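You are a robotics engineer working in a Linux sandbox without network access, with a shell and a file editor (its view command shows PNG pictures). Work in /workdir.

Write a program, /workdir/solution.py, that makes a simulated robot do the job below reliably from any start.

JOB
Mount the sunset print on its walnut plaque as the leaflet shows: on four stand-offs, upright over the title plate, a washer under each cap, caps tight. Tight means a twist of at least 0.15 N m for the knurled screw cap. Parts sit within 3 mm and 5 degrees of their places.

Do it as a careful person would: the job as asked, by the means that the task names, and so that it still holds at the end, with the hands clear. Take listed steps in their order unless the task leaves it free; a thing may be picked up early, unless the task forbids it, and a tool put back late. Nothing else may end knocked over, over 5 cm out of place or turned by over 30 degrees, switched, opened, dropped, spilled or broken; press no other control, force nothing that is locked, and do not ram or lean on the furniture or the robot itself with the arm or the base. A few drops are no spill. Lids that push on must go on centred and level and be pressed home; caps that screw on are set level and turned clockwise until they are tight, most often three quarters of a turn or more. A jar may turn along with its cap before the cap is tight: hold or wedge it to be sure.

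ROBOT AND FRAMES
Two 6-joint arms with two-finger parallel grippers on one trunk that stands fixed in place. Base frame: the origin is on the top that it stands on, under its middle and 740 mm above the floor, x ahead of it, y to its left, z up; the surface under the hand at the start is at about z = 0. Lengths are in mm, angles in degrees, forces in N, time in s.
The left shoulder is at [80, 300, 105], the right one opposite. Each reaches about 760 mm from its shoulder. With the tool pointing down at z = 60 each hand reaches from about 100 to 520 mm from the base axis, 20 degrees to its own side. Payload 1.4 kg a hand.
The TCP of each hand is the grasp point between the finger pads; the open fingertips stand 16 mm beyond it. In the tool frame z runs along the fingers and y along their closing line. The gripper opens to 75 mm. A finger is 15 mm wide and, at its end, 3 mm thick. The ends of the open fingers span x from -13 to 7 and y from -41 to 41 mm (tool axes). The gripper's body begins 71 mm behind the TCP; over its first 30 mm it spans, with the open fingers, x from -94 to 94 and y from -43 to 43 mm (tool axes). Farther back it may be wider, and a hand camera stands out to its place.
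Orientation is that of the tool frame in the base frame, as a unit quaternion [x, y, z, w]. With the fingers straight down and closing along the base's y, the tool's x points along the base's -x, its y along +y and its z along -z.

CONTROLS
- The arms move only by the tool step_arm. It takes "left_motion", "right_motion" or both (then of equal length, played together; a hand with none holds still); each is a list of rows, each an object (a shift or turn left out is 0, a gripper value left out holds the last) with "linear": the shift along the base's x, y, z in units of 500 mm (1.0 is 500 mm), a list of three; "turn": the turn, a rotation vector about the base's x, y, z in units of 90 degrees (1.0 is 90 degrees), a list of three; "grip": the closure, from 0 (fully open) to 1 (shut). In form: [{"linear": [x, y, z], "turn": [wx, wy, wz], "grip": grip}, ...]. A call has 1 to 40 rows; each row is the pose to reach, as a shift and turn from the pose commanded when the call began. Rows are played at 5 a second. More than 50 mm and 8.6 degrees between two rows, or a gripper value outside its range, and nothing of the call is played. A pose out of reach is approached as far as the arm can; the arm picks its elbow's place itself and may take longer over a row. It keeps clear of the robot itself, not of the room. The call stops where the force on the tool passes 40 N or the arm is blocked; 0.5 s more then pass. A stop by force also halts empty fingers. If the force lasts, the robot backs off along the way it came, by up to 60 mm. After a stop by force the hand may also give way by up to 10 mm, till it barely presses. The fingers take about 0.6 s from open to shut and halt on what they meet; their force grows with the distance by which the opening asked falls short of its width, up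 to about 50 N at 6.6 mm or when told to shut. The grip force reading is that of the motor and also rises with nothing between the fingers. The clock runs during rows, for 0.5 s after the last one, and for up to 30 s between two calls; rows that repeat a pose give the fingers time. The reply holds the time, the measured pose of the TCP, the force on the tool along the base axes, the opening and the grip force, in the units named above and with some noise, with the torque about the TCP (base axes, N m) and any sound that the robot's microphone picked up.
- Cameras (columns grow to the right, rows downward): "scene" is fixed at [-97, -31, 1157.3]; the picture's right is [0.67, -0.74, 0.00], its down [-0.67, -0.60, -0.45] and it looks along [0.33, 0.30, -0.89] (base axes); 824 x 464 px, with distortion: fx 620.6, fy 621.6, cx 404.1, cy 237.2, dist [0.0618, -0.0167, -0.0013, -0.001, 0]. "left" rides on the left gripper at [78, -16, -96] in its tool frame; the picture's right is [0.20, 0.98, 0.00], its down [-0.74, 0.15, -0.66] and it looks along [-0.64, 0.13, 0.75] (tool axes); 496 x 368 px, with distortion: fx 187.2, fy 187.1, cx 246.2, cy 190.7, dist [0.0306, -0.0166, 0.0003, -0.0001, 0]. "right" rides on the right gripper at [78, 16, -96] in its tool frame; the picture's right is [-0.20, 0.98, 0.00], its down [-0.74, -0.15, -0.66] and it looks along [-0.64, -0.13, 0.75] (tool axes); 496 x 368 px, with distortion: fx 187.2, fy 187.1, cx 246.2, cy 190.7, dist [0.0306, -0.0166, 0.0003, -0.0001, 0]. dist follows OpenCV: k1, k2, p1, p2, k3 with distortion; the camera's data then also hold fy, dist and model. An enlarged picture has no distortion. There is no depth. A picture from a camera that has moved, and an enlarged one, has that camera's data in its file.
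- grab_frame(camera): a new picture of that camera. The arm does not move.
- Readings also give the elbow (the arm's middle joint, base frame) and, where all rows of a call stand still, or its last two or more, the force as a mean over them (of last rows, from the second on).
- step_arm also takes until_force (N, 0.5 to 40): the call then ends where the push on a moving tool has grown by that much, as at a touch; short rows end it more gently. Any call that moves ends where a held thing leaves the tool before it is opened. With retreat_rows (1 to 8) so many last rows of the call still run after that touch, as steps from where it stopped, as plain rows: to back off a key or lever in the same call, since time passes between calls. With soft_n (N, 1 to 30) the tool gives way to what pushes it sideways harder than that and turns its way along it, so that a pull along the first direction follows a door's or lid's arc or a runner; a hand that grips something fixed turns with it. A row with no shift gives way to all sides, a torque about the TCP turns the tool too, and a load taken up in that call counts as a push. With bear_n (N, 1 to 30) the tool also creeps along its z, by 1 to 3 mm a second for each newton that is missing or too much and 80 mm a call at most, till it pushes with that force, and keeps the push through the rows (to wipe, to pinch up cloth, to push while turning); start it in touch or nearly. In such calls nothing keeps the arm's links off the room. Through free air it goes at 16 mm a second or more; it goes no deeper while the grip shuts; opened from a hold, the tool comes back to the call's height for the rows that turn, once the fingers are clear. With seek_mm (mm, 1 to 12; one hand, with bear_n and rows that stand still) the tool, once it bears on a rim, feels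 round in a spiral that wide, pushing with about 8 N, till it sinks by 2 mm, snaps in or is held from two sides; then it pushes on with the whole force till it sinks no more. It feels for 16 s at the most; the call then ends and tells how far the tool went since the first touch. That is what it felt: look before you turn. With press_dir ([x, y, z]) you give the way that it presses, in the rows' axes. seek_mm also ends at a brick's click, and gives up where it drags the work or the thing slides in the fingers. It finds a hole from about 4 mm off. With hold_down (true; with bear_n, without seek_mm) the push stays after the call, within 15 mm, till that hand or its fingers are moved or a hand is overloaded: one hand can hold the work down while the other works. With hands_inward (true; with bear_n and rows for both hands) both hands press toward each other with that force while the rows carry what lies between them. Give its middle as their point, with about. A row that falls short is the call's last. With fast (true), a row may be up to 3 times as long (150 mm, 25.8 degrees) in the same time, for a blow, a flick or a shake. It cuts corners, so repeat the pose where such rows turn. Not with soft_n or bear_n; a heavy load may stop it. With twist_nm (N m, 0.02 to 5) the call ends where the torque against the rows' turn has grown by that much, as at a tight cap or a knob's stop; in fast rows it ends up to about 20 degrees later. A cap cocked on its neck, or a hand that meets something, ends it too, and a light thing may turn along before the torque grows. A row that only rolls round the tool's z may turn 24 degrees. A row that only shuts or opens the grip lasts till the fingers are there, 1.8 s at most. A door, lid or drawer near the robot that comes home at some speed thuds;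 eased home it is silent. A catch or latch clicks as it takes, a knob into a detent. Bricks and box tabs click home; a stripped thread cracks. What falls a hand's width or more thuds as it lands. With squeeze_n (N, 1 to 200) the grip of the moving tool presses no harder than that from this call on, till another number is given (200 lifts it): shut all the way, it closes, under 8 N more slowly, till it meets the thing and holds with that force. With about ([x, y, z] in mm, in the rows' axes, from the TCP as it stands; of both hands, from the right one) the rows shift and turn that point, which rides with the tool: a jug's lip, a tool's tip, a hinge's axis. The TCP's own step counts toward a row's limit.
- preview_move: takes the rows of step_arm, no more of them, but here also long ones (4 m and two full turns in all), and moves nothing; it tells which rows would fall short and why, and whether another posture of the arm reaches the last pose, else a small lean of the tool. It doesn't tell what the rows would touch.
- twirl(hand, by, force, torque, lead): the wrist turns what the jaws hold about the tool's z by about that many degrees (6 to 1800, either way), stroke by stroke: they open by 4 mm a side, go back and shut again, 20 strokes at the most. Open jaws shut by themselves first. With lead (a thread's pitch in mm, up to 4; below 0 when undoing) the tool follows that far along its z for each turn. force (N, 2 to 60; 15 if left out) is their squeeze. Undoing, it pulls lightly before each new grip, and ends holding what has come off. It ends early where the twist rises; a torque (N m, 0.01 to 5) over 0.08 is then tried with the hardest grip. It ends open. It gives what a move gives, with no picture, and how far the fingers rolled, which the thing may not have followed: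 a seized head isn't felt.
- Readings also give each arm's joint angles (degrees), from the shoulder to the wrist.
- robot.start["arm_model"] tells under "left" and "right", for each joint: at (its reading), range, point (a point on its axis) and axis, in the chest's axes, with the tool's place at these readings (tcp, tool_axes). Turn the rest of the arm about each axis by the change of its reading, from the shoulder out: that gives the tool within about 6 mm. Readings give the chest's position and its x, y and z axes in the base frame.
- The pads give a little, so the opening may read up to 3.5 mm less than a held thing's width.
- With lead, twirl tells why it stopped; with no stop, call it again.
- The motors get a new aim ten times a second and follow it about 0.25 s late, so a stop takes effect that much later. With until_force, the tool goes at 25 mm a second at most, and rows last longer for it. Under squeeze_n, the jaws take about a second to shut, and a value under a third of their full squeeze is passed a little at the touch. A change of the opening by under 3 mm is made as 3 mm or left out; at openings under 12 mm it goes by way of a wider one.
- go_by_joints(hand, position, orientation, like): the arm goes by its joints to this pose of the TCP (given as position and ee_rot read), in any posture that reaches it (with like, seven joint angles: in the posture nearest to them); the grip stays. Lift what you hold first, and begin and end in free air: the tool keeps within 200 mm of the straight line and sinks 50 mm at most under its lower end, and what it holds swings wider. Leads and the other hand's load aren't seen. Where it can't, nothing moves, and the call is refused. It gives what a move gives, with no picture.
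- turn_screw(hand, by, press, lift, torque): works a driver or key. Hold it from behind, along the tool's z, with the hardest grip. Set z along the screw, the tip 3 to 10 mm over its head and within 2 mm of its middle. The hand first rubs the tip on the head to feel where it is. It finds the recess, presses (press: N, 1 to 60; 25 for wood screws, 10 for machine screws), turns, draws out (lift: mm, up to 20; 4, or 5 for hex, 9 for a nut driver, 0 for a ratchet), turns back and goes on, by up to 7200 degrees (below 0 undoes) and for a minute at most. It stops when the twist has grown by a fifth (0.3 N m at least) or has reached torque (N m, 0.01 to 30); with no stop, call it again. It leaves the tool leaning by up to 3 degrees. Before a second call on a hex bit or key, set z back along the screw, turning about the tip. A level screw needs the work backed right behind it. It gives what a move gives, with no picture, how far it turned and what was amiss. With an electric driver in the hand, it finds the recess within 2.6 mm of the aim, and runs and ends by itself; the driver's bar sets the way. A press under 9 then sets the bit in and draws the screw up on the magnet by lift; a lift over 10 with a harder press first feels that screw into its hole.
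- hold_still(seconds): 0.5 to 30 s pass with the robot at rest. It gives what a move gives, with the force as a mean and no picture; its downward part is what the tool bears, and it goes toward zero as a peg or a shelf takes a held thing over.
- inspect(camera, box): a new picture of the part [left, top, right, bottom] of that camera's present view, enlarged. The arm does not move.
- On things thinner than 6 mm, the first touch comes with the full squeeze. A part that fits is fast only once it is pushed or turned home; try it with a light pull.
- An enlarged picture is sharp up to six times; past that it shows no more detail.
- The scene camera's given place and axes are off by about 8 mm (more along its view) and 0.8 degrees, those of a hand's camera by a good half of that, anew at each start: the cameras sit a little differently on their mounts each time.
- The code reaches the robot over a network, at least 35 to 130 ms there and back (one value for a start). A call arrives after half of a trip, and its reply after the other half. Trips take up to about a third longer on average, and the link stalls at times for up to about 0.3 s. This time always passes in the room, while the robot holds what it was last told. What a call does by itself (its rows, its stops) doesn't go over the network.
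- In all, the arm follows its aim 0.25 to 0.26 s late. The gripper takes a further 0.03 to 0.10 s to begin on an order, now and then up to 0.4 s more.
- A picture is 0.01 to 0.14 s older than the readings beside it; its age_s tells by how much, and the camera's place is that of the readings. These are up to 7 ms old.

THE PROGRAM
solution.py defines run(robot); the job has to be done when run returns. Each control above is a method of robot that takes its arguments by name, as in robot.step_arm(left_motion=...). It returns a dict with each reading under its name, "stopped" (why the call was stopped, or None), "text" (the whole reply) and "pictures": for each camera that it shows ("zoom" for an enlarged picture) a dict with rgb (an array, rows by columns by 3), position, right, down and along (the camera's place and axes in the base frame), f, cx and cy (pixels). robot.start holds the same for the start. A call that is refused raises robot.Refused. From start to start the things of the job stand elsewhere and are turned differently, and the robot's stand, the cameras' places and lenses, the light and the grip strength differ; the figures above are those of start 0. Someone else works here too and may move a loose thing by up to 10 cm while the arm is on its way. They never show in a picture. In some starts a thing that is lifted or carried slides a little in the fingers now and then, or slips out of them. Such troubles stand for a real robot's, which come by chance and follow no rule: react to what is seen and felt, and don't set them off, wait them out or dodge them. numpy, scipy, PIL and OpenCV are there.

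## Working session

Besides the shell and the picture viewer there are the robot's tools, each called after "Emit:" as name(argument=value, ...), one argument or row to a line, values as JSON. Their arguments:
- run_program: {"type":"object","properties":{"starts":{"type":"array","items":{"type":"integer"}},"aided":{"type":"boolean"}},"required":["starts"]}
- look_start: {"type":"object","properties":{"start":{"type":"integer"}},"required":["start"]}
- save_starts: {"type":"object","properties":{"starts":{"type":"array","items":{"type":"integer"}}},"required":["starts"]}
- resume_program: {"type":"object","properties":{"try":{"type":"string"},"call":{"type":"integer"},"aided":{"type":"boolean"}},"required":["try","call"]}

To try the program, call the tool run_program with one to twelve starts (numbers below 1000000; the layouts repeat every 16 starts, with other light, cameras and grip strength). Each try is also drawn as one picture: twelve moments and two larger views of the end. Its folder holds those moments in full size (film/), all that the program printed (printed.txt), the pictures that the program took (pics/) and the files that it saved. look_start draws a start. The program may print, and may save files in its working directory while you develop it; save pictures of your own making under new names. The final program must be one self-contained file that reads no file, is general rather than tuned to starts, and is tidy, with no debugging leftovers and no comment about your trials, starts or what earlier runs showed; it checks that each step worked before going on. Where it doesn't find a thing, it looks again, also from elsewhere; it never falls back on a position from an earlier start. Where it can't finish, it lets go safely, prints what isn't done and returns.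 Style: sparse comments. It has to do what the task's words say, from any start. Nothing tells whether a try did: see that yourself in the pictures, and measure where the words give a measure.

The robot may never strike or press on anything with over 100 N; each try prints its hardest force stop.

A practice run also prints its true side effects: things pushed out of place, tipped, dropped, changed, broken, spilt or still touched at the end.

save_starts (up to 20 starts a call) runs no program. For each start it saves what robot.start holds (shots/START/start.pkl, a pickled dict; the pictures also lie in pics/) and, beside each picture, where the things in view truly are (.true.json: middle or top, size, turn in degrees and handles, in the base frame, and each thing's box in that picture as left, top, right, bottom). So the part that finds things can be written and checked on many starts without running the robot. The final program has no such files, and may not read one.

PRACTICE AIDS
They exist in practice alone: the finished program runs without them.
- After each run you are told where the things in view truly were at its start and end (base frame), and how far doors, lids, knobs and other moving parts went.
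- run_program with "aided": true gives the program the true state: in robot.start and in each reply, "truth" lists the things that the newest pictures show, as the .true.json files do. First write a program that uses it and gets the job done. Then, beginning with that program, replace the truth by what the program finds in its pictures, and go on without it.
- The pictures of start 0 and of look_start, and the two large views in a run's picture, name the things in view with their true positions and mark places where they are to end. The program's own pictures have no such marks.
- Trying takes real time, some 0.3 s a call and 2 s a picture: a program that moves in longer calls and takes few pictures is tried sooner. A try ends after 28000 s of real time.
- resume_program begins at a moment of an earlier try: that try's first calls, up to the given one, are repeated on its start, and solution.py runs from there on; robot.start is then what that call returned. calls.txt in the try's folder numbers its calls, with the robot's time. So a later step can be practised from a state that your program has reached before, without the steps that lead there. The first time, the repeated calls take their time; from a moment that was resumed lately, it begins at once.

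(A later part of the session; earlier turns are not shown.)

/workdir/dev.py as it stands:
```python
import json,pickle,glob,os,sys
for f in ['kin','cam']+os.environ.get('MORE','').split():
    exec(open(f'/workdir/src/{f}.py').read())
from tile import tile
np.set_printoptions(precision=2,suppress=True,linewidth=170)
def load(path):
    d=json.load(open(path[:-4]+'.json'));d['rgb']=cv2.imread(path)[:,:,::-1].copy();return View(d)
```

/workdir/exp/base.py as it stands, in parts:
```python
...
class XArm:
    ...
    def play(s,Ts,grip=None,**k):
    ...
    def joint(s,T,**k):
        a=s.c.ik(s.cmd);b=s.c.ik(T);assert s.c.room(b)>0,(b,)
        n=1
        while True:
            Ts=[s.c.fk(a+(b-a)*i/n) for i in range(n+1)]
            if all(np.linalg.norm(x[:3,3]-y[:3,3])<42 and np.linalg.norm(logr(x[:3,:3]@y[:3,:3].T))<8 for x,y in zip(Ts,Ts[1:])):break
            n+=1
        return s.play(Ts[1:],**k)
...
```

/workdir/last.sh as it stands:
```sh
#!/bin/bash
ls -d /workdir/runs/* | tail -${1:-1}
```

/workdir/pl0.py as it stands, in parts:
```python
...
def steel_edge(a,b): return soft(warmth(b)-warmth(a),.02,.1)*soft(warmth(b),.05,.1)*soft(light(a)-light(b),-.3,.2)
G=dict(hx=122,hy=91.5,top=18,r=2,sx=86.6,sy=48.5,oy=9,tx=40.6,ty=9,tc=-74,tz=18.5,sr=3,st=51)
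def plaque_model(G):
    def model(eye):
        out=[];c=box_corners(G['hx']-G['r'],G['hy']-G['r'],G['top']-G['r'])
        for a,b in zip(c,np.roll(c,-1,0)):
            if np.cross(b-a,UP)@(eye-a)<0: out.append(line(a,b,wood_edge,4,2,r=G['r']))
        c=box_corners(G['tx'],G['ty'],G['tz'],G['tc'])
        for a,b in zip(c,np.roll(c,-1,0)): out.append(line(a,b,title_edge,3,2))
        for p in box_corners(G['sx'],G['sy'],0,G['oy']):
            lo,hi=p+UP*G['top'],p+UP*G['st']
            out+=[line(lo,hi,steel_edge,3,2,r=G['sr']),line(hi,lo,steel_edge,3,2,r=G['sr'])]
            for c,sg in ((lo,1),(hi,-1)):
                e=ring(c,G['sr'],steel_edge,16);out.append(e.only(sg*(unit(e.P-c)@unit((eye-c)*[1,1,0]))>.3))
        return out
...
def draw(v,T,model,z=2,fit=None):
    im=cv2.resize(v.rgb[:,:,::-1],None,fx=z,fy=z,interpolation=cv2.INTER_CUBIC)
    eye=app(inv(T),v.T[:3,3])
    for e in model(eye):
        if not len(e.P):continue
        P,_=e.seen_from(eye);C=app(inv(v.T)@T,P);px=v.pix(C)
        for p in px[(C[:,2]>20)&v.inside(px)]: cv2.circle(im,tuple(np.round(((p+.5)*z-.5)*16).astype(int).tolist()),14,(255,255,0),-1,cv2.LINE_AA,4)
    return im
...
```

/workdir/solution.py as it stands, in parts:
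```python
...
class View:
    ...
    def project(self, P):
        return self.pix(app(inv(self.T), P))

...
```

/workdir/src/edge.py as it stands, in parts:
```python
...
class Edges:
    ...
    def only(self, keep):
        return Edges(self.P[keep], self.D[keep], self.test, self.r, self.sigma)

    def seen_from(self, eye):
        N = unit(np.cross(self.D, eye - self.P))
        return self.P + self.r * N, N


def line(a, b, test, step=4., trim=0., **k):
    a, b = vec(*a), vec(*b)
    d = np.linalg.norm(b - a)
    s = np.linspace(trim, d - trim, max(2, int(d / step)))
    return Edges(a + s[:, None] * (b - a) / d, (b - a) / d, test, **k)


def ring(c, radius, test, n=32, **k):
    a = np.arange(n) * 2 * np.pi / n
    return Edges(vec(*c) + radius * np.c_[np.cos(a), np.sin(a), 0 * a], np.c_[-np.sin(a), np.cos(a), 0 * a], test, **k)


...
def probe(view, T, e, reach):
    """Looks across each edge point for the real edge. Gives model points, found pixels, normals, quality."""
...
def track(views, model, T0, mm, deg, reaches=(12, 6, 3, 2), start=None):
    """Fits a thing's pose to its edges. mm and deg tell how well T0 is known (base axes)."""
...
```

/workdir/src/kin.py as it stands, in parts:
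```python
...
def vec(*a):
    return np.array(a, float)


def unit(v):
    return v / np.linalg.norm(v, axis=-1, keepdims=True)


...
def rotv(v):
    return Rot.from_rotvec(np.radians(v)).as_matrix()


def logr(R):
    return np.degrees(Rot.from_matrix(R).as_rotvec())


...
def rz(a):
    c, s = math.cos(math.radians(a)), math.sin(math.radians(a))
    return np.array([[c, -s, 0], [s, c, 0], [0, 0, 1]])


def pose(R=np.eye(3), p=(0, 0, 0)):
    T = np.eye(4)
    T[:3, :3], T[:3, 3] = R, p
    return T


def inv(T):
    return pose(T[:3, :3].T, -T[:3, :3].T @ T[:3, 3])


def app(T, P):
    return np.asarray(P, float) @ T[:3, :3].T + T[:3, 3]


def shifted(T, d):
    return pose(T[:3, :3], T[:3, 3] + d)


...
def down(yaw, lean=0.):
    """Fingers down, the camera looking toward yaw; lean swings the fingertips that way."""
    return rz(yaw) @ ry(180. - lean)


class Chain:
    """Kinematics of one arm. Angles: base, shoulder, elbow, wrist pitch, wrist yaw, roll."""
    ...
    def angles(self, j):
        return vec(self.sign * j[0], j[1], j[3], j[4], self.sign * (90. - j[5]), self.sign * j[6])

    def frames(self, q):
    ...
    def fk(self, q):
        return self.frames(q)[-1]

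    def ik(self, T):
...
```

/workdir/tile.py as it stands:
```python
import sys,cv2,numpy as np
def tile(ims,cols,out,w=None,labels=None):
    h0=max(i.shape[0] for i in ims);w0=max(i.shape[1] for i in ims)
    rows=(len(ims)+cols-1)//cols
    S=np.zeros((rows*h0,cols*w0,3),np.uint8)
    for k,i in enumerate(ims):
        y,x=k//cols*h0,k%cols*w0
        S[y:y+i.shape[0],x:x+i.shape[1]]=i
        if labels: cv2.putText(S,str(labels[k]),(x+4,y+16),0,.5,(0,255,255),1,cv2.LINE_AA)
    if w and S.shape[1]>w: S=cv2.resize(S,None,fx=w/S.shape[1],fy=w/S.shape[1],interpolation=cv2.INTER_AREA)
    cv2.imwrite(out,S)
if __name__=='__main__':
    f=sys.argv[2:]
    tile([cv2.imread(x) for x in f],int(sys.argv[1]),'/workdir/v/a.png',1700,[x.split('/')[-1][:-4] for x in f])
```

View /workdir/v/a.png

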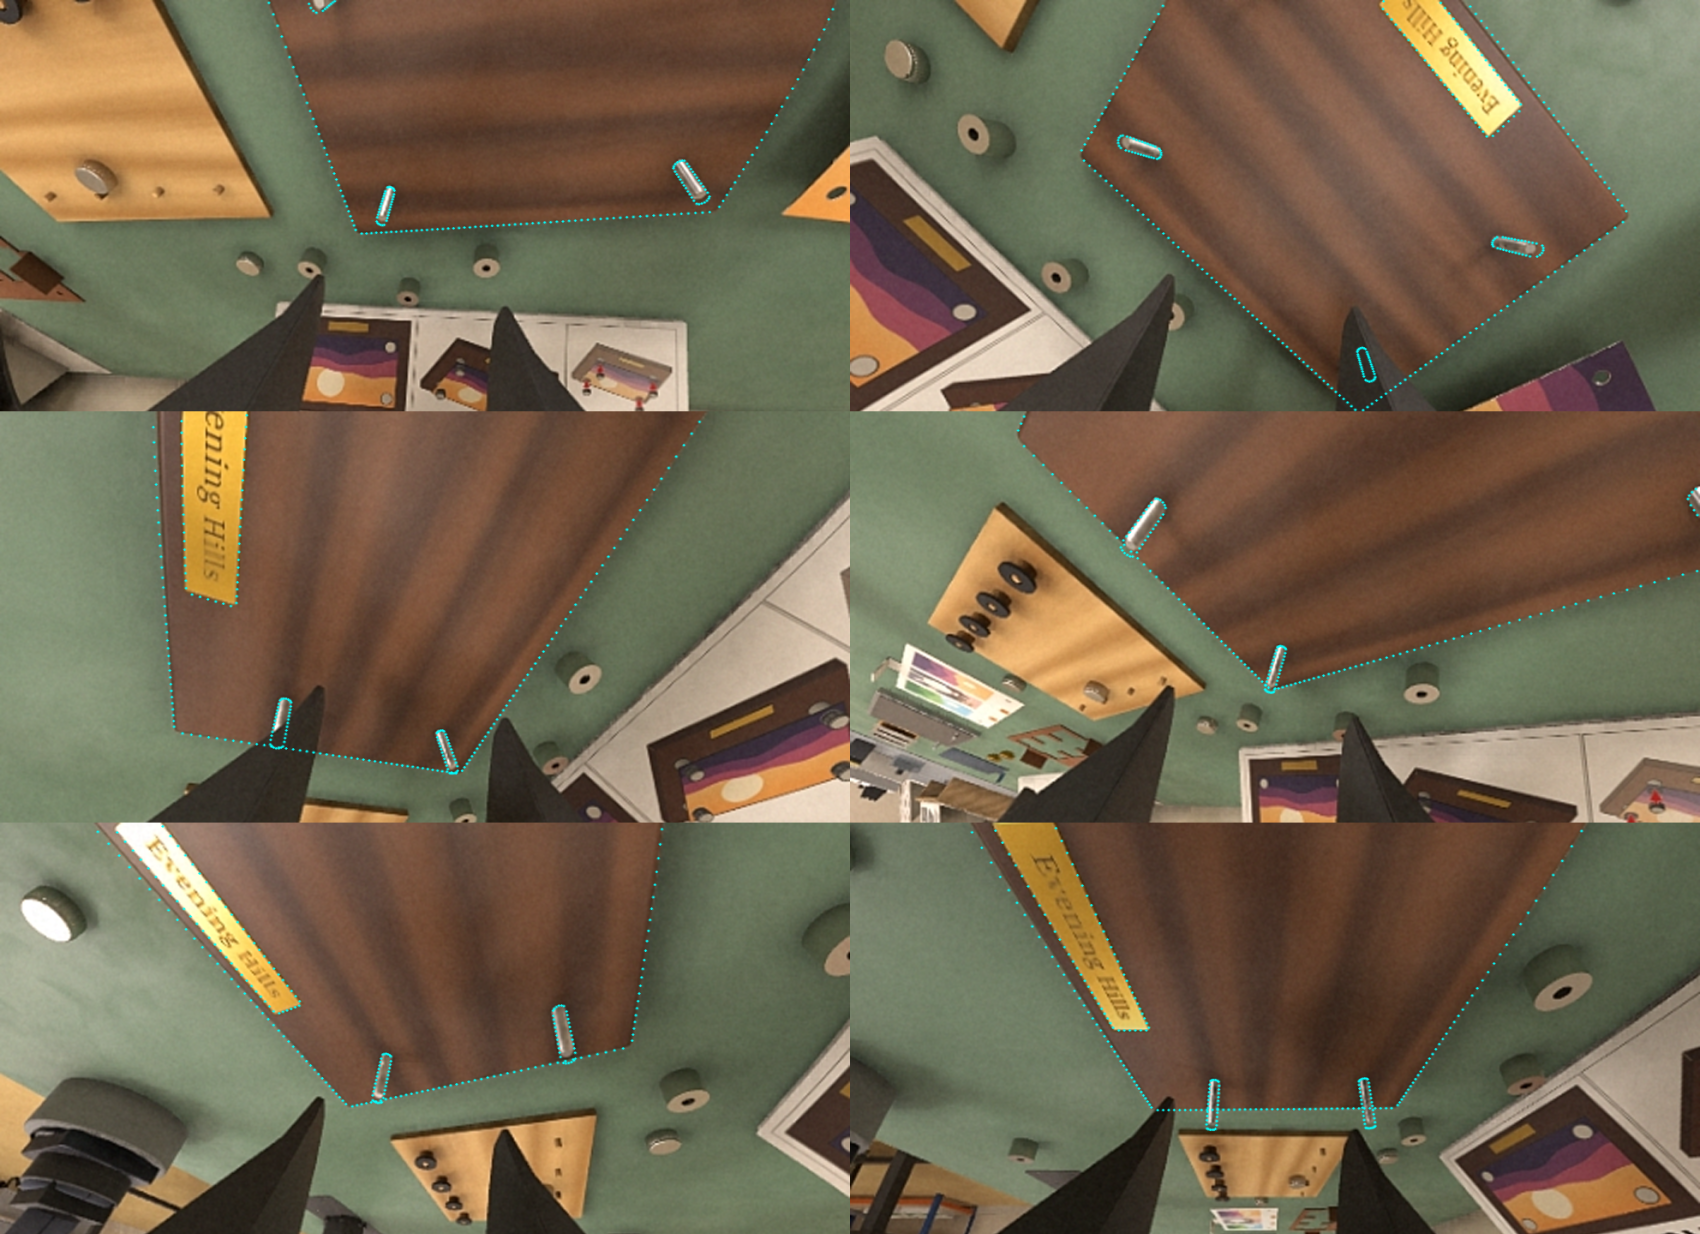

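```bash
cd /workdir; cat > pl1.py <<'E'
__name__='x'
exec(open('/workdir/pl0.py').read())
Tp=pose(rz(-87),(319,104,0))
files=sorted(glob.glob('runs/005_start13/pics/*_left.png'))[1:]
sets=[[load(f)] for f in files]
for a,b in [('003_left','004_zoom'),('009_left','010_zoom'),('014_left','015_zoom'),('020_left','021_zoom')]:
    sets.append([load(f'runs/006_start13/pics/{x}.png') for x in (a,b)])
sets.append([load('runs/003_start13/pics/006_zoom.png')])
Ts=[track(s[:1],plaque_model(G),Tp,20,5,(30,20,12,6,3,2)).T for s in sets]
keys=['hy','r','sx','sy','oy','tx','ty','tc','tz','sr','st']
for it in range(4):
    Ts=[track(s,plaque_model(G),Tp,20,5,(4,3,2),start=T).T for s,T in zip(sets,Ts)]
    # gauss-newton on G with poses eliminated
    Hs=np.zeros((len(keys),)*2);gs=np.zeros(len(keys));allr=[]
    for s,T in zip(sets,Ts):
        rowsJ=[];rowsG=[];rr=[];ww=[]
        for v in s:
            eye=app(inv(T),v.T[:3,3]);base=plaque_model(G)(eye)
            pert=[plaque_model({**G,k:G[k]+1e-4})(eye) for k in keys]
            for i,e in enumerate(base):
                if not len(e.P): continue
                h=probe(v,T,e,2.5)
                if not h: continue
                P,px,n,good=h
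                Pall,_=e.seen_from(eye);idx=[np.argmin(((Pall-p)**2).sum(1)) for p in P]
                pr=lambda Q:(v.project(app(T,Q))*n).sum(1)
                r0=pr(P);res=(px*n).sum(1)-r0
                JG=np.stack([(pr(m[i].seen_from(eye)[0][idx])-r0)/1e-4 if len(m[i].P)==len(e.P) else 0*r0 for m in pert],1)
                J=np.stack([(pr(P+1e-3*d)-r0)/1e-3 for d in np.eye(3)],1);J=np.c_[J,np.cross(P,J)]
                rowsJ.append(J);rowsG.append(JG);rr.append(res);ww.append(good/(1+(res/.8)**2)**2)
        J,JG,r_,w=map(np.concatenate,(rowsJ,rowsG,rr,ww))
        A=J.T@(J*w[:,None]);B=J.T@(JG*w[:,None]);Ai=np.linalg.inv(A)
        Hs+=JG.T@(JG*w[:,None])-B.T@Ai@B;gs+=JG.T@(r_*w)-B.T@Ai@(J.T@(r_*w));allr.append(r_[w>.3])
    d=np.linalg.solve(Hs+np.eye(len(keys))*1,gs)
    for k,x in zip(keys,d):G[k]+=x
    print({k:round(float(G[k]),2) for k in keys},np.concatenate(allr).std())
print(np.sqrt(np.diag(np.linalg.inv(Hs)))*.3)
pickle.dump((G,[(s[0].T,T) for s,T in zip(sets,Ts)]),open('v/pl1.pkl','wb'))
E
python3 pl1.py
```

```text
{'hy': 91.34, 'r': 2.48, 'sx': 86.43, 'sy': 48.37, 'oy': 8.87, 'tx': 40.14, 'ty': 8.95, 'tc': -74.58, 'tz': 18.6, 'sr': 2.91, 'st': 50.12} 0.23520824673528837
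{'hy': 91.5, 'r': 2.95, 'sx': 86.31, 'sy': 48.29, 'oy': 8.76, 'tx': 40.02, 'ty': 8.94, 'tc': -74.69, 'tz': 18.45, 'sr': 2.88, 'st': 48.99} 0.20242385281296102
{'hy': 91.54, 'r': 3.05, 'sx': 86.27, 'sy': 48.27, 'oy': 8.72, 'tx': 40.01, 'ty': 8.94, 'tc': -74.73, 'tz': 18.36, 'sr': 2.87, 'st': 47.53} 0.19557187849088317
{'hy': 91.57, 'r': 3.17, 'sx': 86.24, 'sy': 48.25, 'oy': 8.69, 'tx': 40.01, 'ty': 8.94, 'tc': -74.73, 'tz': 18.3, 'sr': 2.87, 'st': 47.13} 0.20382906032588494
[0.02 0.08 0.02 0.02 0.02 0.02 0.01 0.02 0.05 0.01 0.04]
```

```bash
cd /workdir; cat > t.py <<'E'
__name__='x'
exec(open('/workdir/pl0.py').read())
G,Ts=pickle.load(open('v/pl1.pkl','rb'));G['st']=51;G['sr']=3
ims=[]
for (a,T),b,(sx,sy) in zip(Ts[30:34],['004','010','015','021'],[(1,1),(-1,1),(-1,-1),(1,-1)]):
    v=load(f'runs/006_start13/pics/{b}_zoom.png')
    im=draw(v,T,plaque_model(G),6);raw=cv2.resize(v.rgb[:,:,::-1],None,fx=6,fy=6,interpolation=cv2.INTER_CUBIC)
    c=(v.project(app(T,(sx*86.3,8.7+sy*48.3,35)))*6).astype(int)
    ims+= [raw[c[1]-330:c[1]+330,c[0]-100:c[0]+100],im[c[1]-330:c[1]+330,c[0]-100:c[0]+100]]
tile(ims,8,'v/a.png')
E
python3 t.py
```

```text
(no output)
```

View /workdir/v/a.png

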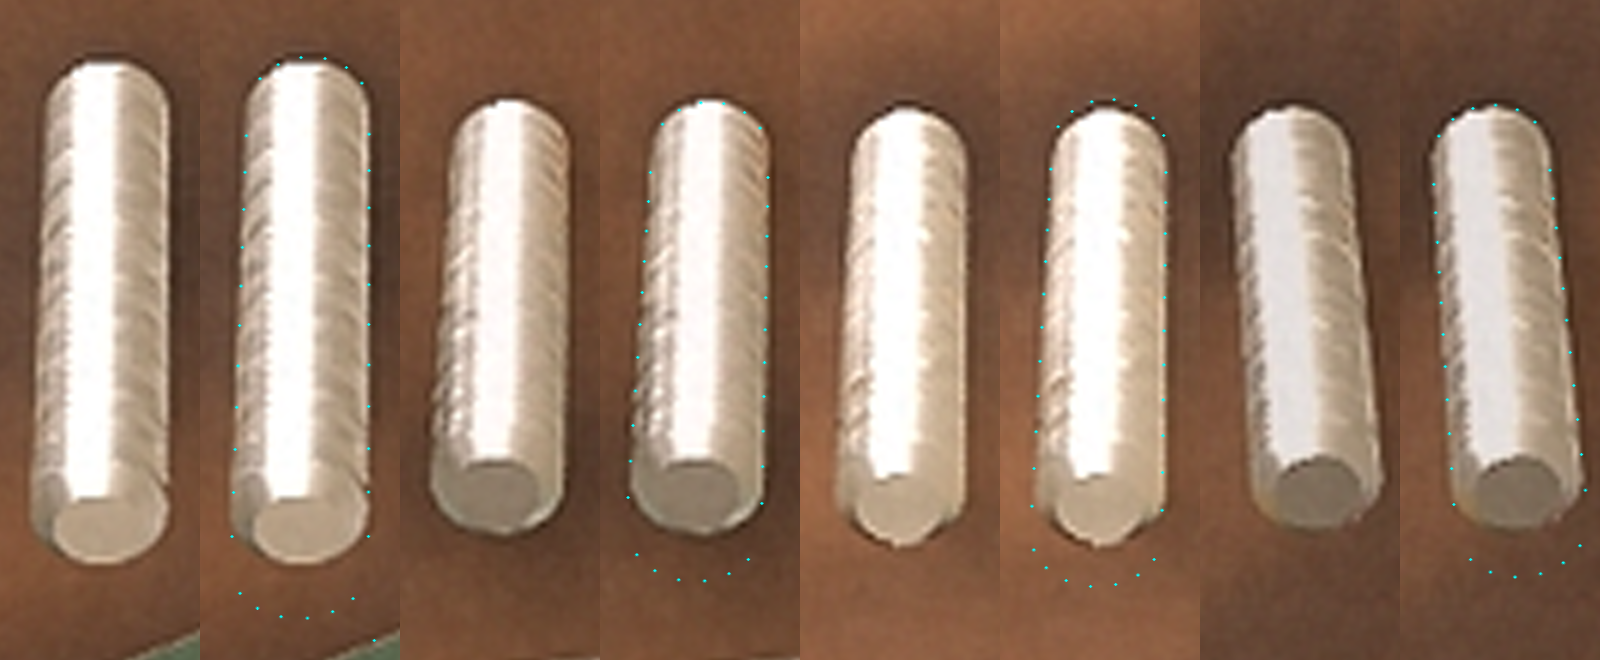

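```bash
cd /workdir; python3 - <<'E'
s=open('pl0.py').read()
s=s.replace("G=dict(hx=122,hy=91.5,top=18,r=2,sx=86.6,sy=48.5,oy=9,tx=40.6,ty=9,tc=-74,tz=18.5,sr=3,st=51)","G=dict(hx=121.92,hy=91.44,top=20,r=3,sx=86.3,sy=48.26,oy=8.7,tx=40,ty=9,tc=-74.7,tz=20.3,sr=2.9,st=50.5,tr=2.1)")
s=s.replace("line(lo,hi,steel_edge,3,2,r=G['sr']),line(hi,lo,steel_edge,3,2,r=G['sr'])","line(lo,hi,steel_edge,3,2.5,r=G['sr']),line(hi,lo,steel_edge,3,2.5,r=G['sr'])")
s=s.replace("e=ring(c,G['sr'],steel_edge,16);out.append(e.only(sg*(unit(e.P-c)@unit((eye-c)*[1,1,0]))>.3))","e=ring(c,G['sr'] if sg>0 else G['tr'],steel_edge,16);out.append(e.only(sg*(unit(e.P-c)@unit((eye-c)*[1,1,0]))>(.3 if sg>0 else .7)))")
open('pl0.py','w').write(s)
E
python3 pl1.py | tail -2
cat > err0.py <<'E'
exec(open('/workdir/dev.py').read())
G,Ts=pickle.load(open('v/pl1.pkl','rb'))
d=pickle.load(open('shots/13/start.pkl','rb'));c=Chain('left',d['arm_model']['left'],105.)
log=pickle.load(open('runs/005_start13/log.pkl','rb'))
st=[log[i-1]['out'] for i,e in enumerate(log) if e['name']=='grab_frame']
X=np.mean([inv(pose(Rot.from_quat(o['left_ee_rot']).as_matrix(),o['left_position']))@Tc for o,(Tc,_) in zip(st,Ts)],0)
u,_,v=np.linalg.svd(X[:3,:3]);X[:3,:3]=u@v;print(np.round(X,4).tolist())
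data=[(c.ik(Tc@inv(X)),inv(Tc)@T) for (Tc,T) in Ts[:34]]
data=[x for i,x in enumerate(data) if i!=10]
def grav(q):
    F=c.frames(q);masses=[(1,1.47,(0,0,132)),(2,.98,(120,0,54)),(3,.46,(55,0,5)),(4,.35,(5,0,0)),(5,.6,(70,0,-5))]
    ax=[2,1,1,1,2,0];t=np.zeros(6)
    for j in range(6):
        for k,m,p in masses:
            if k>=j: t[j]+=np.cross(app(F[k],p)-F[j][:3,3],(0,0,-9.81*m))@F[j][:3,ax[j]]/1000
    return t
gv=[grav(q) for q,_ in data]
def res(x,sag):
    out=[]
    Tp=pose(rz(x[14]),(x[12],x[13],0));Xe=X@pose(rotv(x[9:12]),x[6:9])
    for (q,M),g in zip(data,gv):
        Tt=c.fk(q+x[:6]+(sag*x[15:21]*g))
        E=inv(Tp)@Tt@Xe@M
        tcp=app(inv(Tp),Tt[:3,3]);out.append(np.r_[app(E,tcp)-tcp,logr(E[:3,:3])*3])
    return np.array(out)
for sag in (0,1):
    x0=np.zeros(21);x0[12:15]=319.5,104,-87
    sg=np.r_[[3]*6,[4]*3,[.5]*3,.3,.3,.3,[1]*6]
    s=least_squares(lambda x:np.r_[res(x,sag).ravel()/.5,(x-x0)/sg],x0,loss='soft_l1')
    r=res(s.x,sag);print('sag',sag,'\n off',s.x[:6],'mount',s.x[6:12],s.x[12:15],'k',s.x[15:],'\n rms',r.std(0)/[1,1,1,3,3,3])
print(np.c_[r/[1,1,1,3,3,3],[q for q,_ in data]].round(1)[::2])
print(np.mean(gv,0),np.std(gv,0))
E
python3 err0.py
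```

```text
{'hy': 91.5, 'r': 3.5, 'sx': 86.09, 'sy': 48.17, 'oy': 8.64, 'tx': 39.94, 'ty': 8.92, 'tc': -74.62, 'tz': 20.24, 'sr': 2.88, 'st': 49.87} 0.19239118939002084
[0.02 0.07 0.02 0.02 0.02 0.02 0.01 0.02 0.05 0.01 0.04]
[[0.2032, -0.7389, -0.6425, 78.0849], [0.9791, 0.1531, 0.1336, -16.115], [-0.0004, -0.6562, 0.7546, -96.3829], [0.0, 0.0, 0.0, 1.0]]
sag 0 
 off [ 0.28 -0.07  0.29 -5.13 -0.99  0.7 ] mount [ 3.54 -0.79 -2.71  0.47 -0.11 -0.2 ] [341.19 103.8  -87.28] k [0. 0. 0. 0. 0. 0.] 
 rms [0.6  0.74 0.91 0.2  0.17 0.26]
sag 1 
 off [ 0.14 -1.02  0.16 -5.1  -1.01  0.73] mount [ 3.51 -1.09 -2.11  0.46 -0.12 -0.21] [339.62 103.81 -87.45] k [-0.    0.08  0.09  0.16  0.71  0.19] 
 rms [0.64 0.76 0.86 0.19 0.16 0.26]
[[  0.5   0.9   0.4  -0.3  -0.    0.  -35.9  26.6  66.1  77.2   2.5 -19.1]
 [  0.6  -0.2   1.1  -0.1  -0.1  -0.5 -47.5  26.9  81.6  70.9  11.1  29. ]
 [  0.6  -0.4   0.8   0.1   0.   -0.5 -42.4  25.4  77.5  79.8 -17.1  77.9]
 [ -0.9   0.1   0.    0.1  -0.1   0.4 -33.4   7.4 102.4  51.2  -6.5  15.6]
 [  0.3  -0.6   0.3  -0.2  -0.   -0.3 -37.3  13.9  83.5  72.4  -7.5  15.3]
 [  0.6  -0.4   1.2   0.1  -0.1  -0.5 -46.8  20.2  87.9  72.4 -11.2  81.1]
 [ -0.2   0.5  -0.3  -0.3   0.1   0.1 -26.3  26.3  74.   81.1   5.1 -50. ]
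 [ -0.2  -0.6   0.4   0.1  -0.   -0.1 -41.2   6.1  96.1  56.6   5.3  12.2]
 [  0.4  -0.7  -0.5  -0.1   0.1   0.2 -14.3  12.1 103.4  63.4 -19.6 -66.1]
 [ -0.7   0.8  -0.4  -0.1   0.2   0.3 -26.4  11.6  85.7  71.6  11.7 -62.4]
 [ -0.2  -0.   -0.3   0.1   0.1  -0.  -27.3  18.9  88.2  76.6   4.3 -84.8]
 [ -0.5   1.2   2.9  -0.2  -0.3  -0.4 -57.4  17.   88.3  73.3  10.6  44. ]
 [ -0.6   0.7   1.1   0.3  -0.   -0.3 -46.6   5.   96.7  71.1  -2.   70.4]
 [  0.9  -0.2   0.2  -0.1  -0.1  -0.2 -40.9  17.2  82.5  71.1  19.8 -34.6]
 [ -0.4   0.3  -0.6  -0.3  -0.1   0.1 -31.3  17.9  88.2  59.2   3.1 -35.1]
 [ -0.   -0.5  -0.6   0.2   0.1   0.  -18.5  24.3  83.9  73.8   0.1  -0.2]
 [  1.1   1.1   1.7   0.   -0.5  -0.1 -52.1  29.9  73.5  77.   -0.3   0.5]]
[0.   7.23 4.86 0.14 0.03 0.  ] [0.   1.09 0.18 0.18 0.08 0.  ]
```

```bash
cd /workdir; cat >> err0.py <<'E'
print('-----')
def fitm(name,fn,n,sg):
    def res(x):
        out=[]
        Tp=pose(rz(-87+x[6]),(319.5,104,0));Xe=X@pose(rotv(x[3:6]),x[:3])
        for (q,M),g in zip(data,gv):
            Tt=fn(q,g,x[7:])
            E=inv(Tp)@Tt@Xe@M
            tcp=app(inv(Tp),Tt[:3,3]);out.append(np.r_[app(E,tcp)-tcp,logr(E[:3,:3])*3])
        return np.array(out)
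    sg=np.r_[[4]*3,[.5]*3,.3,sg]
    s=least_squares(lambda x:np.r_[res(x).ravel()/.5,x/sg],np.zeros(7+n),loss='soft_l1')
    r=res(s.x);print(name,'mount',s.x[:7],'\n  par',s.x[7:],'\n  rms',r.std(0)/[1,1,1,3,3,3],r.mean(0));return r,s.x
fitm('joint',lambda q,g,x:c.fk(q+x),6,[10]*6)
fitm('joint+sag',lambda q,g,x:c.fk(q+x[:6]+x[6:]*g),12,[10]*6+[2]*6)
def tcpm(q,g,x):
    T=c.fk(q);return pose(rotv(x[3:6])@T[:3,:3],T[:3,3]+x[:3])
fitm('base',tcpm,6,[10]*6)
def tcpr(q,g,x):
    T=c.fk(q);A=rz(q[0]);return pose(rotv(A@x[3:6])@T[:3,:3],T[:3,3]+A@x[:3])
fitm('radial',tcpr,6,[10]*6)
def both(q,g,x):
    T=c.fk(q+x[6:]);return pose(rotv(x[3:6])@T[:3,:3],T[:3,3]+x[:3])
r,x=fitm('base+joint',both,12,[10]*6+[2]*6)
def both2(q,g,x):
    T=c.fk(q+x[6:]);return pose(rotv(x[3:6]),x[:3])@T
r,x=fitm('basepose+joint',both2,12,[30]*3+[2]*3+[6]*6)
E
python3 err0.py | sed -n '/-----/,$p'
```

```text
-----
joint mount [ 3.35  5.49 -4.42  0.45 -0.1  -0.23 -2.38] 
  par [-1.97 -4.06  6.72 -7.54 -0.94  0.6 ] 
  rms [1.66 2.31 3.02 0.2  0.18 0.26] [ 0.4   0.67  0.07 -0.2  -0.05 -0.2 ]
joint+sag mount [ 3.22  3.46 -2.8   0.43 -0.08 -0.25 -2.28] 
  par [-1.88 -6.52  8.99 -7.04 -1.01  0.6  -0.    0.33 -0.57  0.97  1.54  0.82] 
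  rms [1.74 2.13 1.27 0.31 0.25 0.26] [ 0.25  0.62  0.07 -0.36 -0.05 -0.19]
base mount [ 5.6   6.64 -5.94 -0.24 -1.04  0.28  0.14] 
  par [ -6.74 -12.41  -8.92  -3.06  -3.26   0.87] 
  rms [1.68 1.59 2.71 0.56 0.47 0.35] [0.31 0.29 0.06 0.19 0.19 0.01]
radial mount [ 6.38  6.08 -4.49  0.49 -0.88  0.53 -1.14] 
  par [  1.21 -15.09  -6.4   -0.94  -4.91  -0.33] 
  rms [2.39 1.38 2.76 0.17 0.18 0.32] [ 0.25  0.26 -0.01 -0.02 -0.07 -0.02]
base+joint mount [ 3.99 -0.91 -2.53  0.43 -0.04 -0.1  -0.03] 
  par [-21.74   2.33  -0.44   0.77  -0.65   0.17   0.42   0.26  -0.19  -4.92  -2.01   0.53] 
  rms [0.54 0.63 0.62 0.17 0.13 0.25] [ 0.03 -0.07  0.06  0.04 -0.03 -0.08]
basepose+joint mount [ 3.76 -1.   -2.41  0.48 -0.04 -0.15 -0.01] 
  par [-19.78   1.86  -4.57   0.62  -0.34   0.42   0.13   0.05  -0.22  -4.87  -1.68   0.57] 
  rms [0.56 0.63 0.43 0.17 0.14 0.24] [ 0.01 -0.08  0.04  0.01 -0.05 -0.12]
```

```bash
cd /workdir; cat >> err0.py <<'E'
print('=====')
qs=[c.ik(Tc@inv(X)) for Tc,_ in Ts[:30]];prev=[c.angles(d['left_joint angles'])]+qs[:-1]
sgn=[np.tanh((a-b)/1.) for a,b in zip(qs,prev)]
sgn=[s for i,s in enumerate(sgn) if i!=10];data=data[:29];gv=[np.r_[g,s] for g,s in zip(gv,sgn)]
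qm=np.mean([q for q,_ in data],0)
def mk(terms):
    def fn(q,g,x):
        dq=x[3:9].copy();i=9
        for t in terms:
            dq+=x[i:i+6]*{'sag':g[:6],'back':g[6:],'lin':(q-qm)/57.3,'sin':np.sin(np.radians(q)),'cos':np.cos(np.radians(q))}[t];i+=6
        return shifted(c.fk(q+dq),x[:3])
    return fn,9+6*len(terms),[30]*3+[5]*6+[1.5]*6*len(terms)
for terms in [[],['sag'],['back'],['lin'],['sag','back'],['sag','back','lin']]:
    fitm(str(terms),*mk(terms))
E
python3 err0.py | sed -n '/=====/,$p'
```

```text
=====
[] mount [ 3.14 -0.78 -2.9   0.47 -0.15 -0.23 -0.01] 
  par [-24.22  -2.61  -2.78   0.9    0.    -0.4   -4.52  -1.02   1.03] 
  rms [0.58 0.71 0.8  0.16 0.14 0.26] [ 0.02 -0.07  0.18 -0.08 -0.13 -0.11]
['sag'] mount [ 3.13 -1.19 -2.46  0.45 -0.15 -0.23 -0.01] 
  par [-24.03  -2.81  -2.38   0.92  -0.09   0.17  -4.54  -1.04   1.05   0.     0.    -0.1    0.27   0.48   0.45] 
  rms [0.58 0.7  0.78 0.15 0.14 0.27] [ 0.02 -0.07  0.16 -0.11 -0.13 -0.11]
['back'] mount [ 2.94 -0.51 -2.68  0.42 -0.15 -0.24 -0.01] 
  par [-25.51  -1.65  -2.63   0.9    0.37  -0.79  -4.47  -1.02   0.99  -0.15  -0.07  -0.03  -0.03  -0.08  -0.11] 
  rms [0.44 0.51 0.73 0.13 0.12 0.13] [-0.    0.01  0.12 -0.11 -0.13 -0.  ]
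['lin'] mount [ 2.93 -0.2  -2.84  0.4  -0.15 -0.23 -0.01] 
  par [-25.25  -2.52  -3.28   0.98   0.19  -0.65  -4.44  -1.05   1.07  -0.6   -0.38  -0.34  -0.44  -0.3   -0.11] 
  rms [0.58 0.7  0.76 0.12 0.15 0.19] [ 0.03 -0.06  0.17 -0.12 -0.15  0.03]
['sag', 'back'] mount [ 2.97 -0.62 -2.61  0.41 -0.14 -0.23 -0.01] 
  par [-25.46  -1.49  -2.33   0.88   0.48   0.12  -4.56  -1.03   0.97  -0.    -0.01  -0.18   0.25   0.01   0.17  -0.15  -0.08  -0.03  -0.02  -0.08  -0.11] 
  rms [0.43 0.51 0.71 0.12 0.13 0.13] [ 0.    0.01  0.09 -0.1  -0.13 -0.  ]
['sag', 'back', 'lin'] mount [ 2.96 -0.61 -2.56  0.4  -0.14 -0.23 -0.01] 
  par [-24.71  -2.04  -2.8    0.89   0.54   0.24  -4.49  -1.01   0.98   0.    -0.05  -0.17   0.12  -0.59   0.16  -0.15  -0.08  -0.03  -0.02  -0.07  -0.07   0.12   0.25  -0.2
  -0.31  -0.3   -0.08] 
  rms [0.43 0.51 0.7  0.12 0.13 0.13] [ 0.    0.02  0.09 -0.1  -0.13 -0.01]
```

```bash
cd /workdir
cat > exp/e3.py <<'E'
def qfine(A):
    q=A.q;T=A.c.fk(q);J=np.stack([(A.c.fk(q+d*1e-3)[:3,3]-T[:3,3])*1e3 for d in np.eye(6)],1)
    return q+np.linalg.solve(J.T@J/.12**2+np.eye(6)/.04**2,J.T@(A.T[:3,3]-T[:3,3])/.12**2)
def main(r):
    L=XArm(r,'left');rng=np.random.default_rng(1)
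    L.joint(pose(down(-37),(319,104,110)))
    home=L.c.ik(L.cmd);F=vec(.45,1.2,.95,.8,.5,.8);b=vec(0,-.15,-.1,0,0,0);out=[]
    for k in range(240):
        q0=qfine(L);u0=L.c.ik(L.cmd)
        s=np.where(rng.random(6)<.5+np.clip((home-q0)/6,-.5,.5),1,-1)
        d=s*np.exp(rng.uniform(np.log(.03),np.log(2),6))
        u=q0+d+b+F*s;mode=k%4
        mid=q0+b+F*s+s*np.maximum(abs(d),.5)
        if mode==0: us=[u,u]
        if mode==1: us=[mid,u,u]
        if mode==2: us=[q0+b+F*s*.9,q0+b+F*s*.9,q0+b+F*s+s*np.maximum(abs(d),.8),u,u]
        if mode==3: us=[q0+b-(F+.7)*s]*2+[u]*3
        r.tag=mode
        L.play([L.c.fk(x) for x in us])
        out.append((mode,q0,u0,d,u,qfine(L)))
    pickle.dump(out,open('fr.pkl','wb'))
E
cat src/kin.py src/cam.py exp/base.py exp/e3.py > solution.py
```

```text
(no output)
```

Emit:
run_program(
  starts=[13],
)

```text
start 13: the program crashed; ended at 16 s after 13 calls; force stops 0; side effects: none; picture: runs/007_start13/film.png
truly, at the start (base frame, mm): walnut plaque middle [319.0, 104.0, 25.0], turned -87.0 degrees; sunset metal print middle [340.0, 356.0, 41.0], turned -97.0 degrees; stand-off barrel middle [493.0, 18.0, 10.0], turned -90.0 degrees; nylon washer middle [265.0, -112.0, 19.0], turned -180.0 degrees; stand-off barrel middle [452.0, 90.0, 10.0], turned -118.0 degrees; nylon washer middle [265.0, -164.0, 19.0], turned -180.0 degrees; stand-off barrel middle [455.0, -68.0, 10.0], turned 161.0 degrees; nylon washer middle [265.0, -216.0, 19.0], turned -180.0 degrees; stand-off barrel middle [80.0, -120.0, 10.0], turned -173.0 degrees; nylon washer middle [265.0, -268.0, 19.0], turned -180.0 degrees; knurled screw cap middle [366.0, -203.0, 14.0], turned 12.0 degrees; knurled screw cap middle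 [156.0, 130.0, 6.0], turned 43.0 degrees; knurled screw cap middle [460.0, -135.0, 6.0], turned -139.0 degrees; knurled screw cap middle [323.0, -326.0, 6.0], turned 83.0 degrees; hardware board middle [323.0, -190.0, 10.0], turned -90.0 degrees; window frame middle [463.0, -510.0, 14.0], turned -92.0 degrees
truly, at the end (base frame, mm): walnut plaque middle [319.0, 104.0, 25.0], turned -87.0 degrees; sunset metal print middle [340.0, 356.0, 41.0], turned -97.0 degrees; stand-off barrel middle [493.0, 18.0, 10.0], turned -90.0 degrees; nylon washer middle [265.0, -112.0, 19.0], turned -180.0 degrees; stand-off barrel middle [452.0, 90.0, 10.0], turned -118.0 degrees; nylon washer middle [265.0, -164.0, 19.0], turned -180.0 degrees; stand-off barrel middle [455.0, -68.0, 10.0], turned 161.0 degrees; nylon washer middle [265.0, -216.0, 19.0], turned -180.0 degrees; stand-off barrel middle [80.0, -120.0, 10.0], turned -173.0 degrees; nylon washer middle [265.0, -268.0, 19.0], turned -180.0 degrees; knurled screw cap middle [366.0, -203.0, 14.0], turned 12.0 degrees; knurled screw cap middle [156.0, 130.0, 6.0], turned 43.0 degrees; knurled screw cap middle [460.0, -135.0, 6.0], turned -139.0 degrees; knurled screw cap middle [323.0, -326.0, 6.0], turned 83.0 degrees; hardware board middle [323.0, -190.0, 10.0], turned -90.0 degrees; window frame middle [463.0, -510.0, 14.0], turned -92.0 degrees
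Traceback (most recent call last):
  File "solution.py", line 214, in run
    try: main(r)
         ~~~~^^^
  File "solution.py", line 234, in main
    L.play([L.c.fk(x) for x in us])
    ~~~~~~^^^^^^^^^^^^^^^^^^^^^^^^^
  File "solution.py", line 195, in play
    o=s.r.step_arm(**{s.side+'_motion':rows},**k);s.take(o);s.cmd=Ts[i:i+40][-1]
  File "solution.py", line 175, in f
    o=getattr(s.r,n)(**k)
Refused: row 3 steps farther than a row can; nothing moved
```

```bash
cd /workdir; python3 -c "import matplotlib; print(matplotlib.__version__)"; cat > plot.py <<'E'
import numpy as np,cv2
def scatter(series,xl,yl,title='',w=280,h=210):
    im=np.full((h,w,3),255,np.uint8)
    X=lambda x:int((x-xl[0])/(xl[1]-xl[0])*(w-1));Y=lambda y:int((yl[1]-y)/(yl[1]-yl[0])*(h-1))
    st=lambda l:10**np.floor(np.log10((l[1]-l[0])/2.01))
    for x in np.arange(np.ceil(xl[0]/st(xl))*st(xl),xl[1],st(xl)): cv2.line(im,(X(x),0),(X(x),h),(120,)*3 if abs(x)<1e-9 else (225,)*3)
    for y in np.arange(np.ceil(yl[0]/st(yl))*st(yl),yl[1],st(yl)): cv2.line(im,(0,Y(y)),(w,Y(y)),(120,)*3 if abs(y)<1e-9 else (225,)*3)
    cols=[(200,0,0),(0,0,220),(0,150,0),(0,150,220),(150,0,150),(0,0,0)]
    for k,(xs,ys) in enumerate(series):
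        for x,y in zip(xs,ys): cv2.circle(im,(X(np.clip(x,*xl)),Y(np.clip(y,*yl))),2,cols[k%6],-1)
    cv2.putText(im,title,(3,12),0,.4,(0,0,0),1,cv2.LINE_AA);cv2.rectangle(im,(0,0),(w-1,h-1),(0,0,0))
    return im
E
cat > t.py <<'E'
exec(open('/workdir/dev.py').read());from plot import scatter
o=pickle.load(open(sorted(glob.glob('runs/*'))[-1]+'/fr.pkl','rb'));ims=[]
for m in range(4):
    x=[e for e in o if e[0]==m];d=np.array([e[3] for e in x]);got=np.array([e[5]-e[1] for e in x])
    for j in range(6):
        s=d[:,j]>0
        ims.append(scatter([(abs(d[k,j]),(got[k,j]-d[k,j])*np.sign(d[k,j])) for k in (s,~s)],(0,2.05),(-.7,.7),f'mode {m} j{j+1} over vs |d|'))
tile(ims,6,'v/a.png')
E
python3 t.py
```

```text
Traceback (most recent call last):
  File "<string>", line 1, in <module>
    import matplotlib; print(matplotlib.__version__)
    ^^^^^^^^^^^^^^^^^
ModuleNotFoundError: No module named 'matplotlib'
Traceback (most recent call last):
  File "/workdir/t.py", line 2, in <module>
    o=pickle.load(open(sorted(glob.glob('runs/*'))[-1]+'/fr.pkl','rb'));ims=[]
                  ~~~~^^^^^^^^^^^^^^^^^^^^^^^^^^^^^^^^^^^^^^^^^^^^^^^^
FileNotFoundError: [Errno 2] No such file or directory: 'runs/007_start13/fr.pkl'
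```

View /workdir/v/a.png

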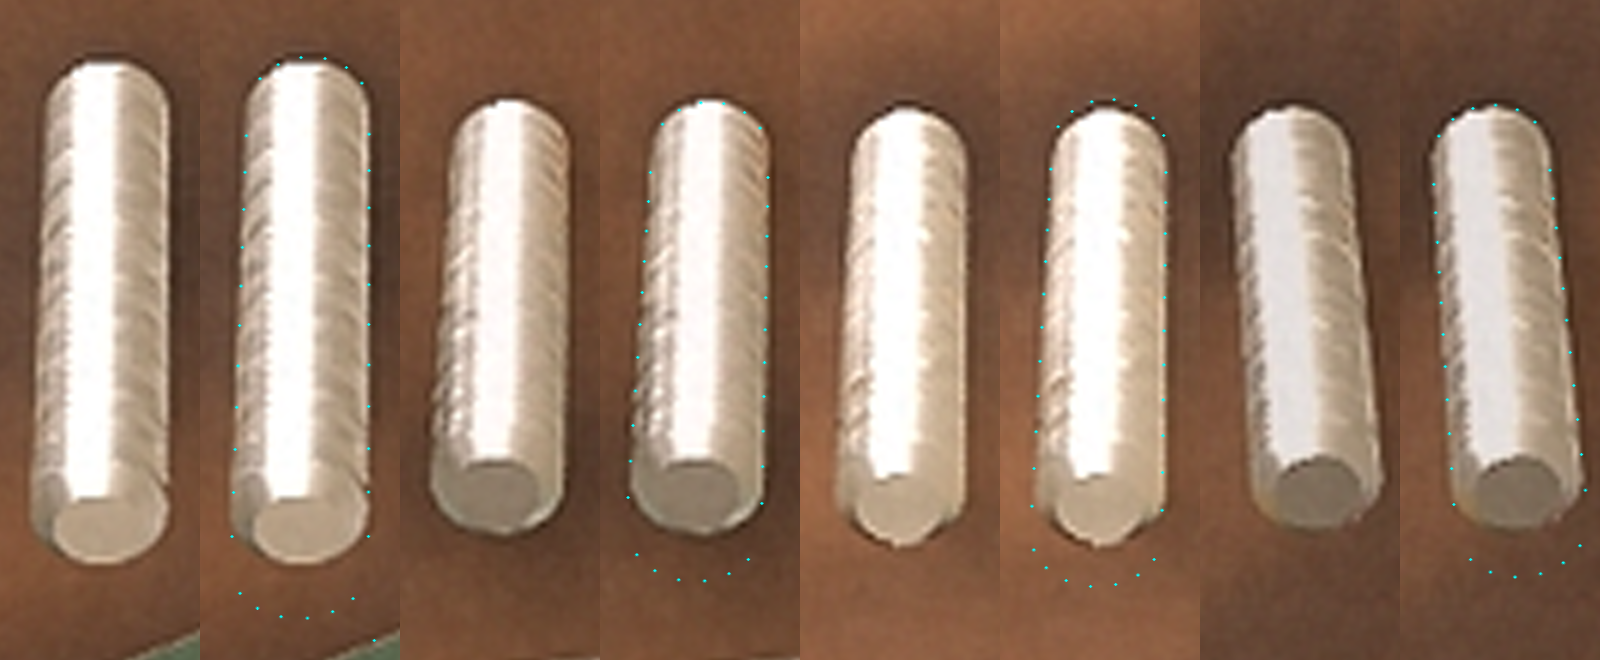

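```bash
cd /workdir; python3 - <<'E'
s=open('exp/e3.py').read()
s=s.replace("        L.play([L.c.fk(x) for x in us])","""        vs=[];p=u0
        for x in us:
            A,B=L.c.fk(p),L.c.fk(x);n=int(max(np.linalg.norm(A[:3,3]-B[:3,3])/45,np.linalg.norm(logr(A[:3,:3].T@B[:3,:3]))/8))+1
            vs+=[p+(x-p)*(i+1)/n for i in range(n)];p=x
        L.play([L.c.fk(x) for x in vs])""")
open('exp/e3.py','w').write(s)
E
cat src/kin.py src/cam.py exp/base.py exp/e3.py > solution.py
```

```text
(no output)
```

Emit:
run_program(
  starts=[13],
)

```text
start 13: the program ran to its end; ended at 321 s after 241 calls; force stops 0; side effects: none; picture: runs/008_start13/film.png
truly, at the start (base frame, mm): walnut plaque middle [319.0, 104.0, 25.0], turned -87.0 degrees; sunset metal print middle [340.0, 356.0, 41.0], turned -97.0 degrees; stand-off barrel middle [493.0, 18.0, 10.0], turned -90.0 degrees; nylon washer middle [265.0, -112.0, 19.0], turned -180.0 degrees; stand-off barrel middle [452.0, 90.0, 10.0], turned -118.0 degrees; nylon washer middle [265.0, -164.0, 19.0], turned -180.0 degrees; stand-off barrel middle [455.0, -68.0, 10.0], turned 161.0 degrees; nylon washer middle [265.0, -216.0, 19.0], turned -180.0 degrees; stand-off barrel middle [80.0, -120.0, 10.0], turned -173.0 degrees; nylon washer middle [265.0, -268.0, 19.0], turned -180.0 degrees; knurled screw cap middle [366.0, -203.0, 14.0], turned 12.0 degrees; knurled screw cap middle [156.0, 130.0, 6.0], turned 43.0 degrees; knurled screw cap middle [460.0, -135.0, 6.0], turned -139.0 degrees; knurled screw cap middle [323.0, -326.0, 6.0], turned 83.0 degrees; hardware board middle [323.0, -190.0, 10.0], turned -90.0 degrees; window frame middle [463.0, -510.0, 14.0], turned -92.0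 degrees
truly, at the end (base frame, mm): walnut plaque middle [319.0, 104.0, 25.0], turned -87.0 degrees; sunset metal print middle [340.0, 356.0, 41.0], turned -97.0 degrees; stand-off barrel middle [493.0, 18.0, 10.0], turned -90.0 degrees; nylon washer middle [265.0, -112.0, 19.0], turned -180.0 degrees; stand-off barrel middle [452.0, 90.0, 10.0], turned -118.0 degrees; nylon washer middle [265.0, -164.0, 19.0], turned -180.0 degrees; stand-off barrel middle [455.0, -68.0, 10.0], turned 161.0 degrees; nylon washer middle [265.0, -216.0, 19.0], turned -180.0 degrees; stand-off barrel middle [80.0, -120.0, 10.0], turned -173.0 degrees; nylon washer middle [265.0, -268.0, 19.0], turned -180.0 degrees; knurled screw cap middle [366.0, -203.0, 14.0], turned 12.0 degrees; knurled screw cap middle [156.0, 130.0, 6.0], turned 43.0 degrees; knurled screw cap middle [460.0, -135.0, 6.0], turned -139.0 degrees; knurled screw cap middle [323.0, -326.0, 6.0], turned 83.0 degrees; hardware board middle [323.0, -190.0, 10.0], turned -90.0 degrees; window frame middle [463.0, -510.0, 14.0], turned -92.0 degrees
```

```bash
cd /workdir; python3 t.py
```

```text
(no output)
```

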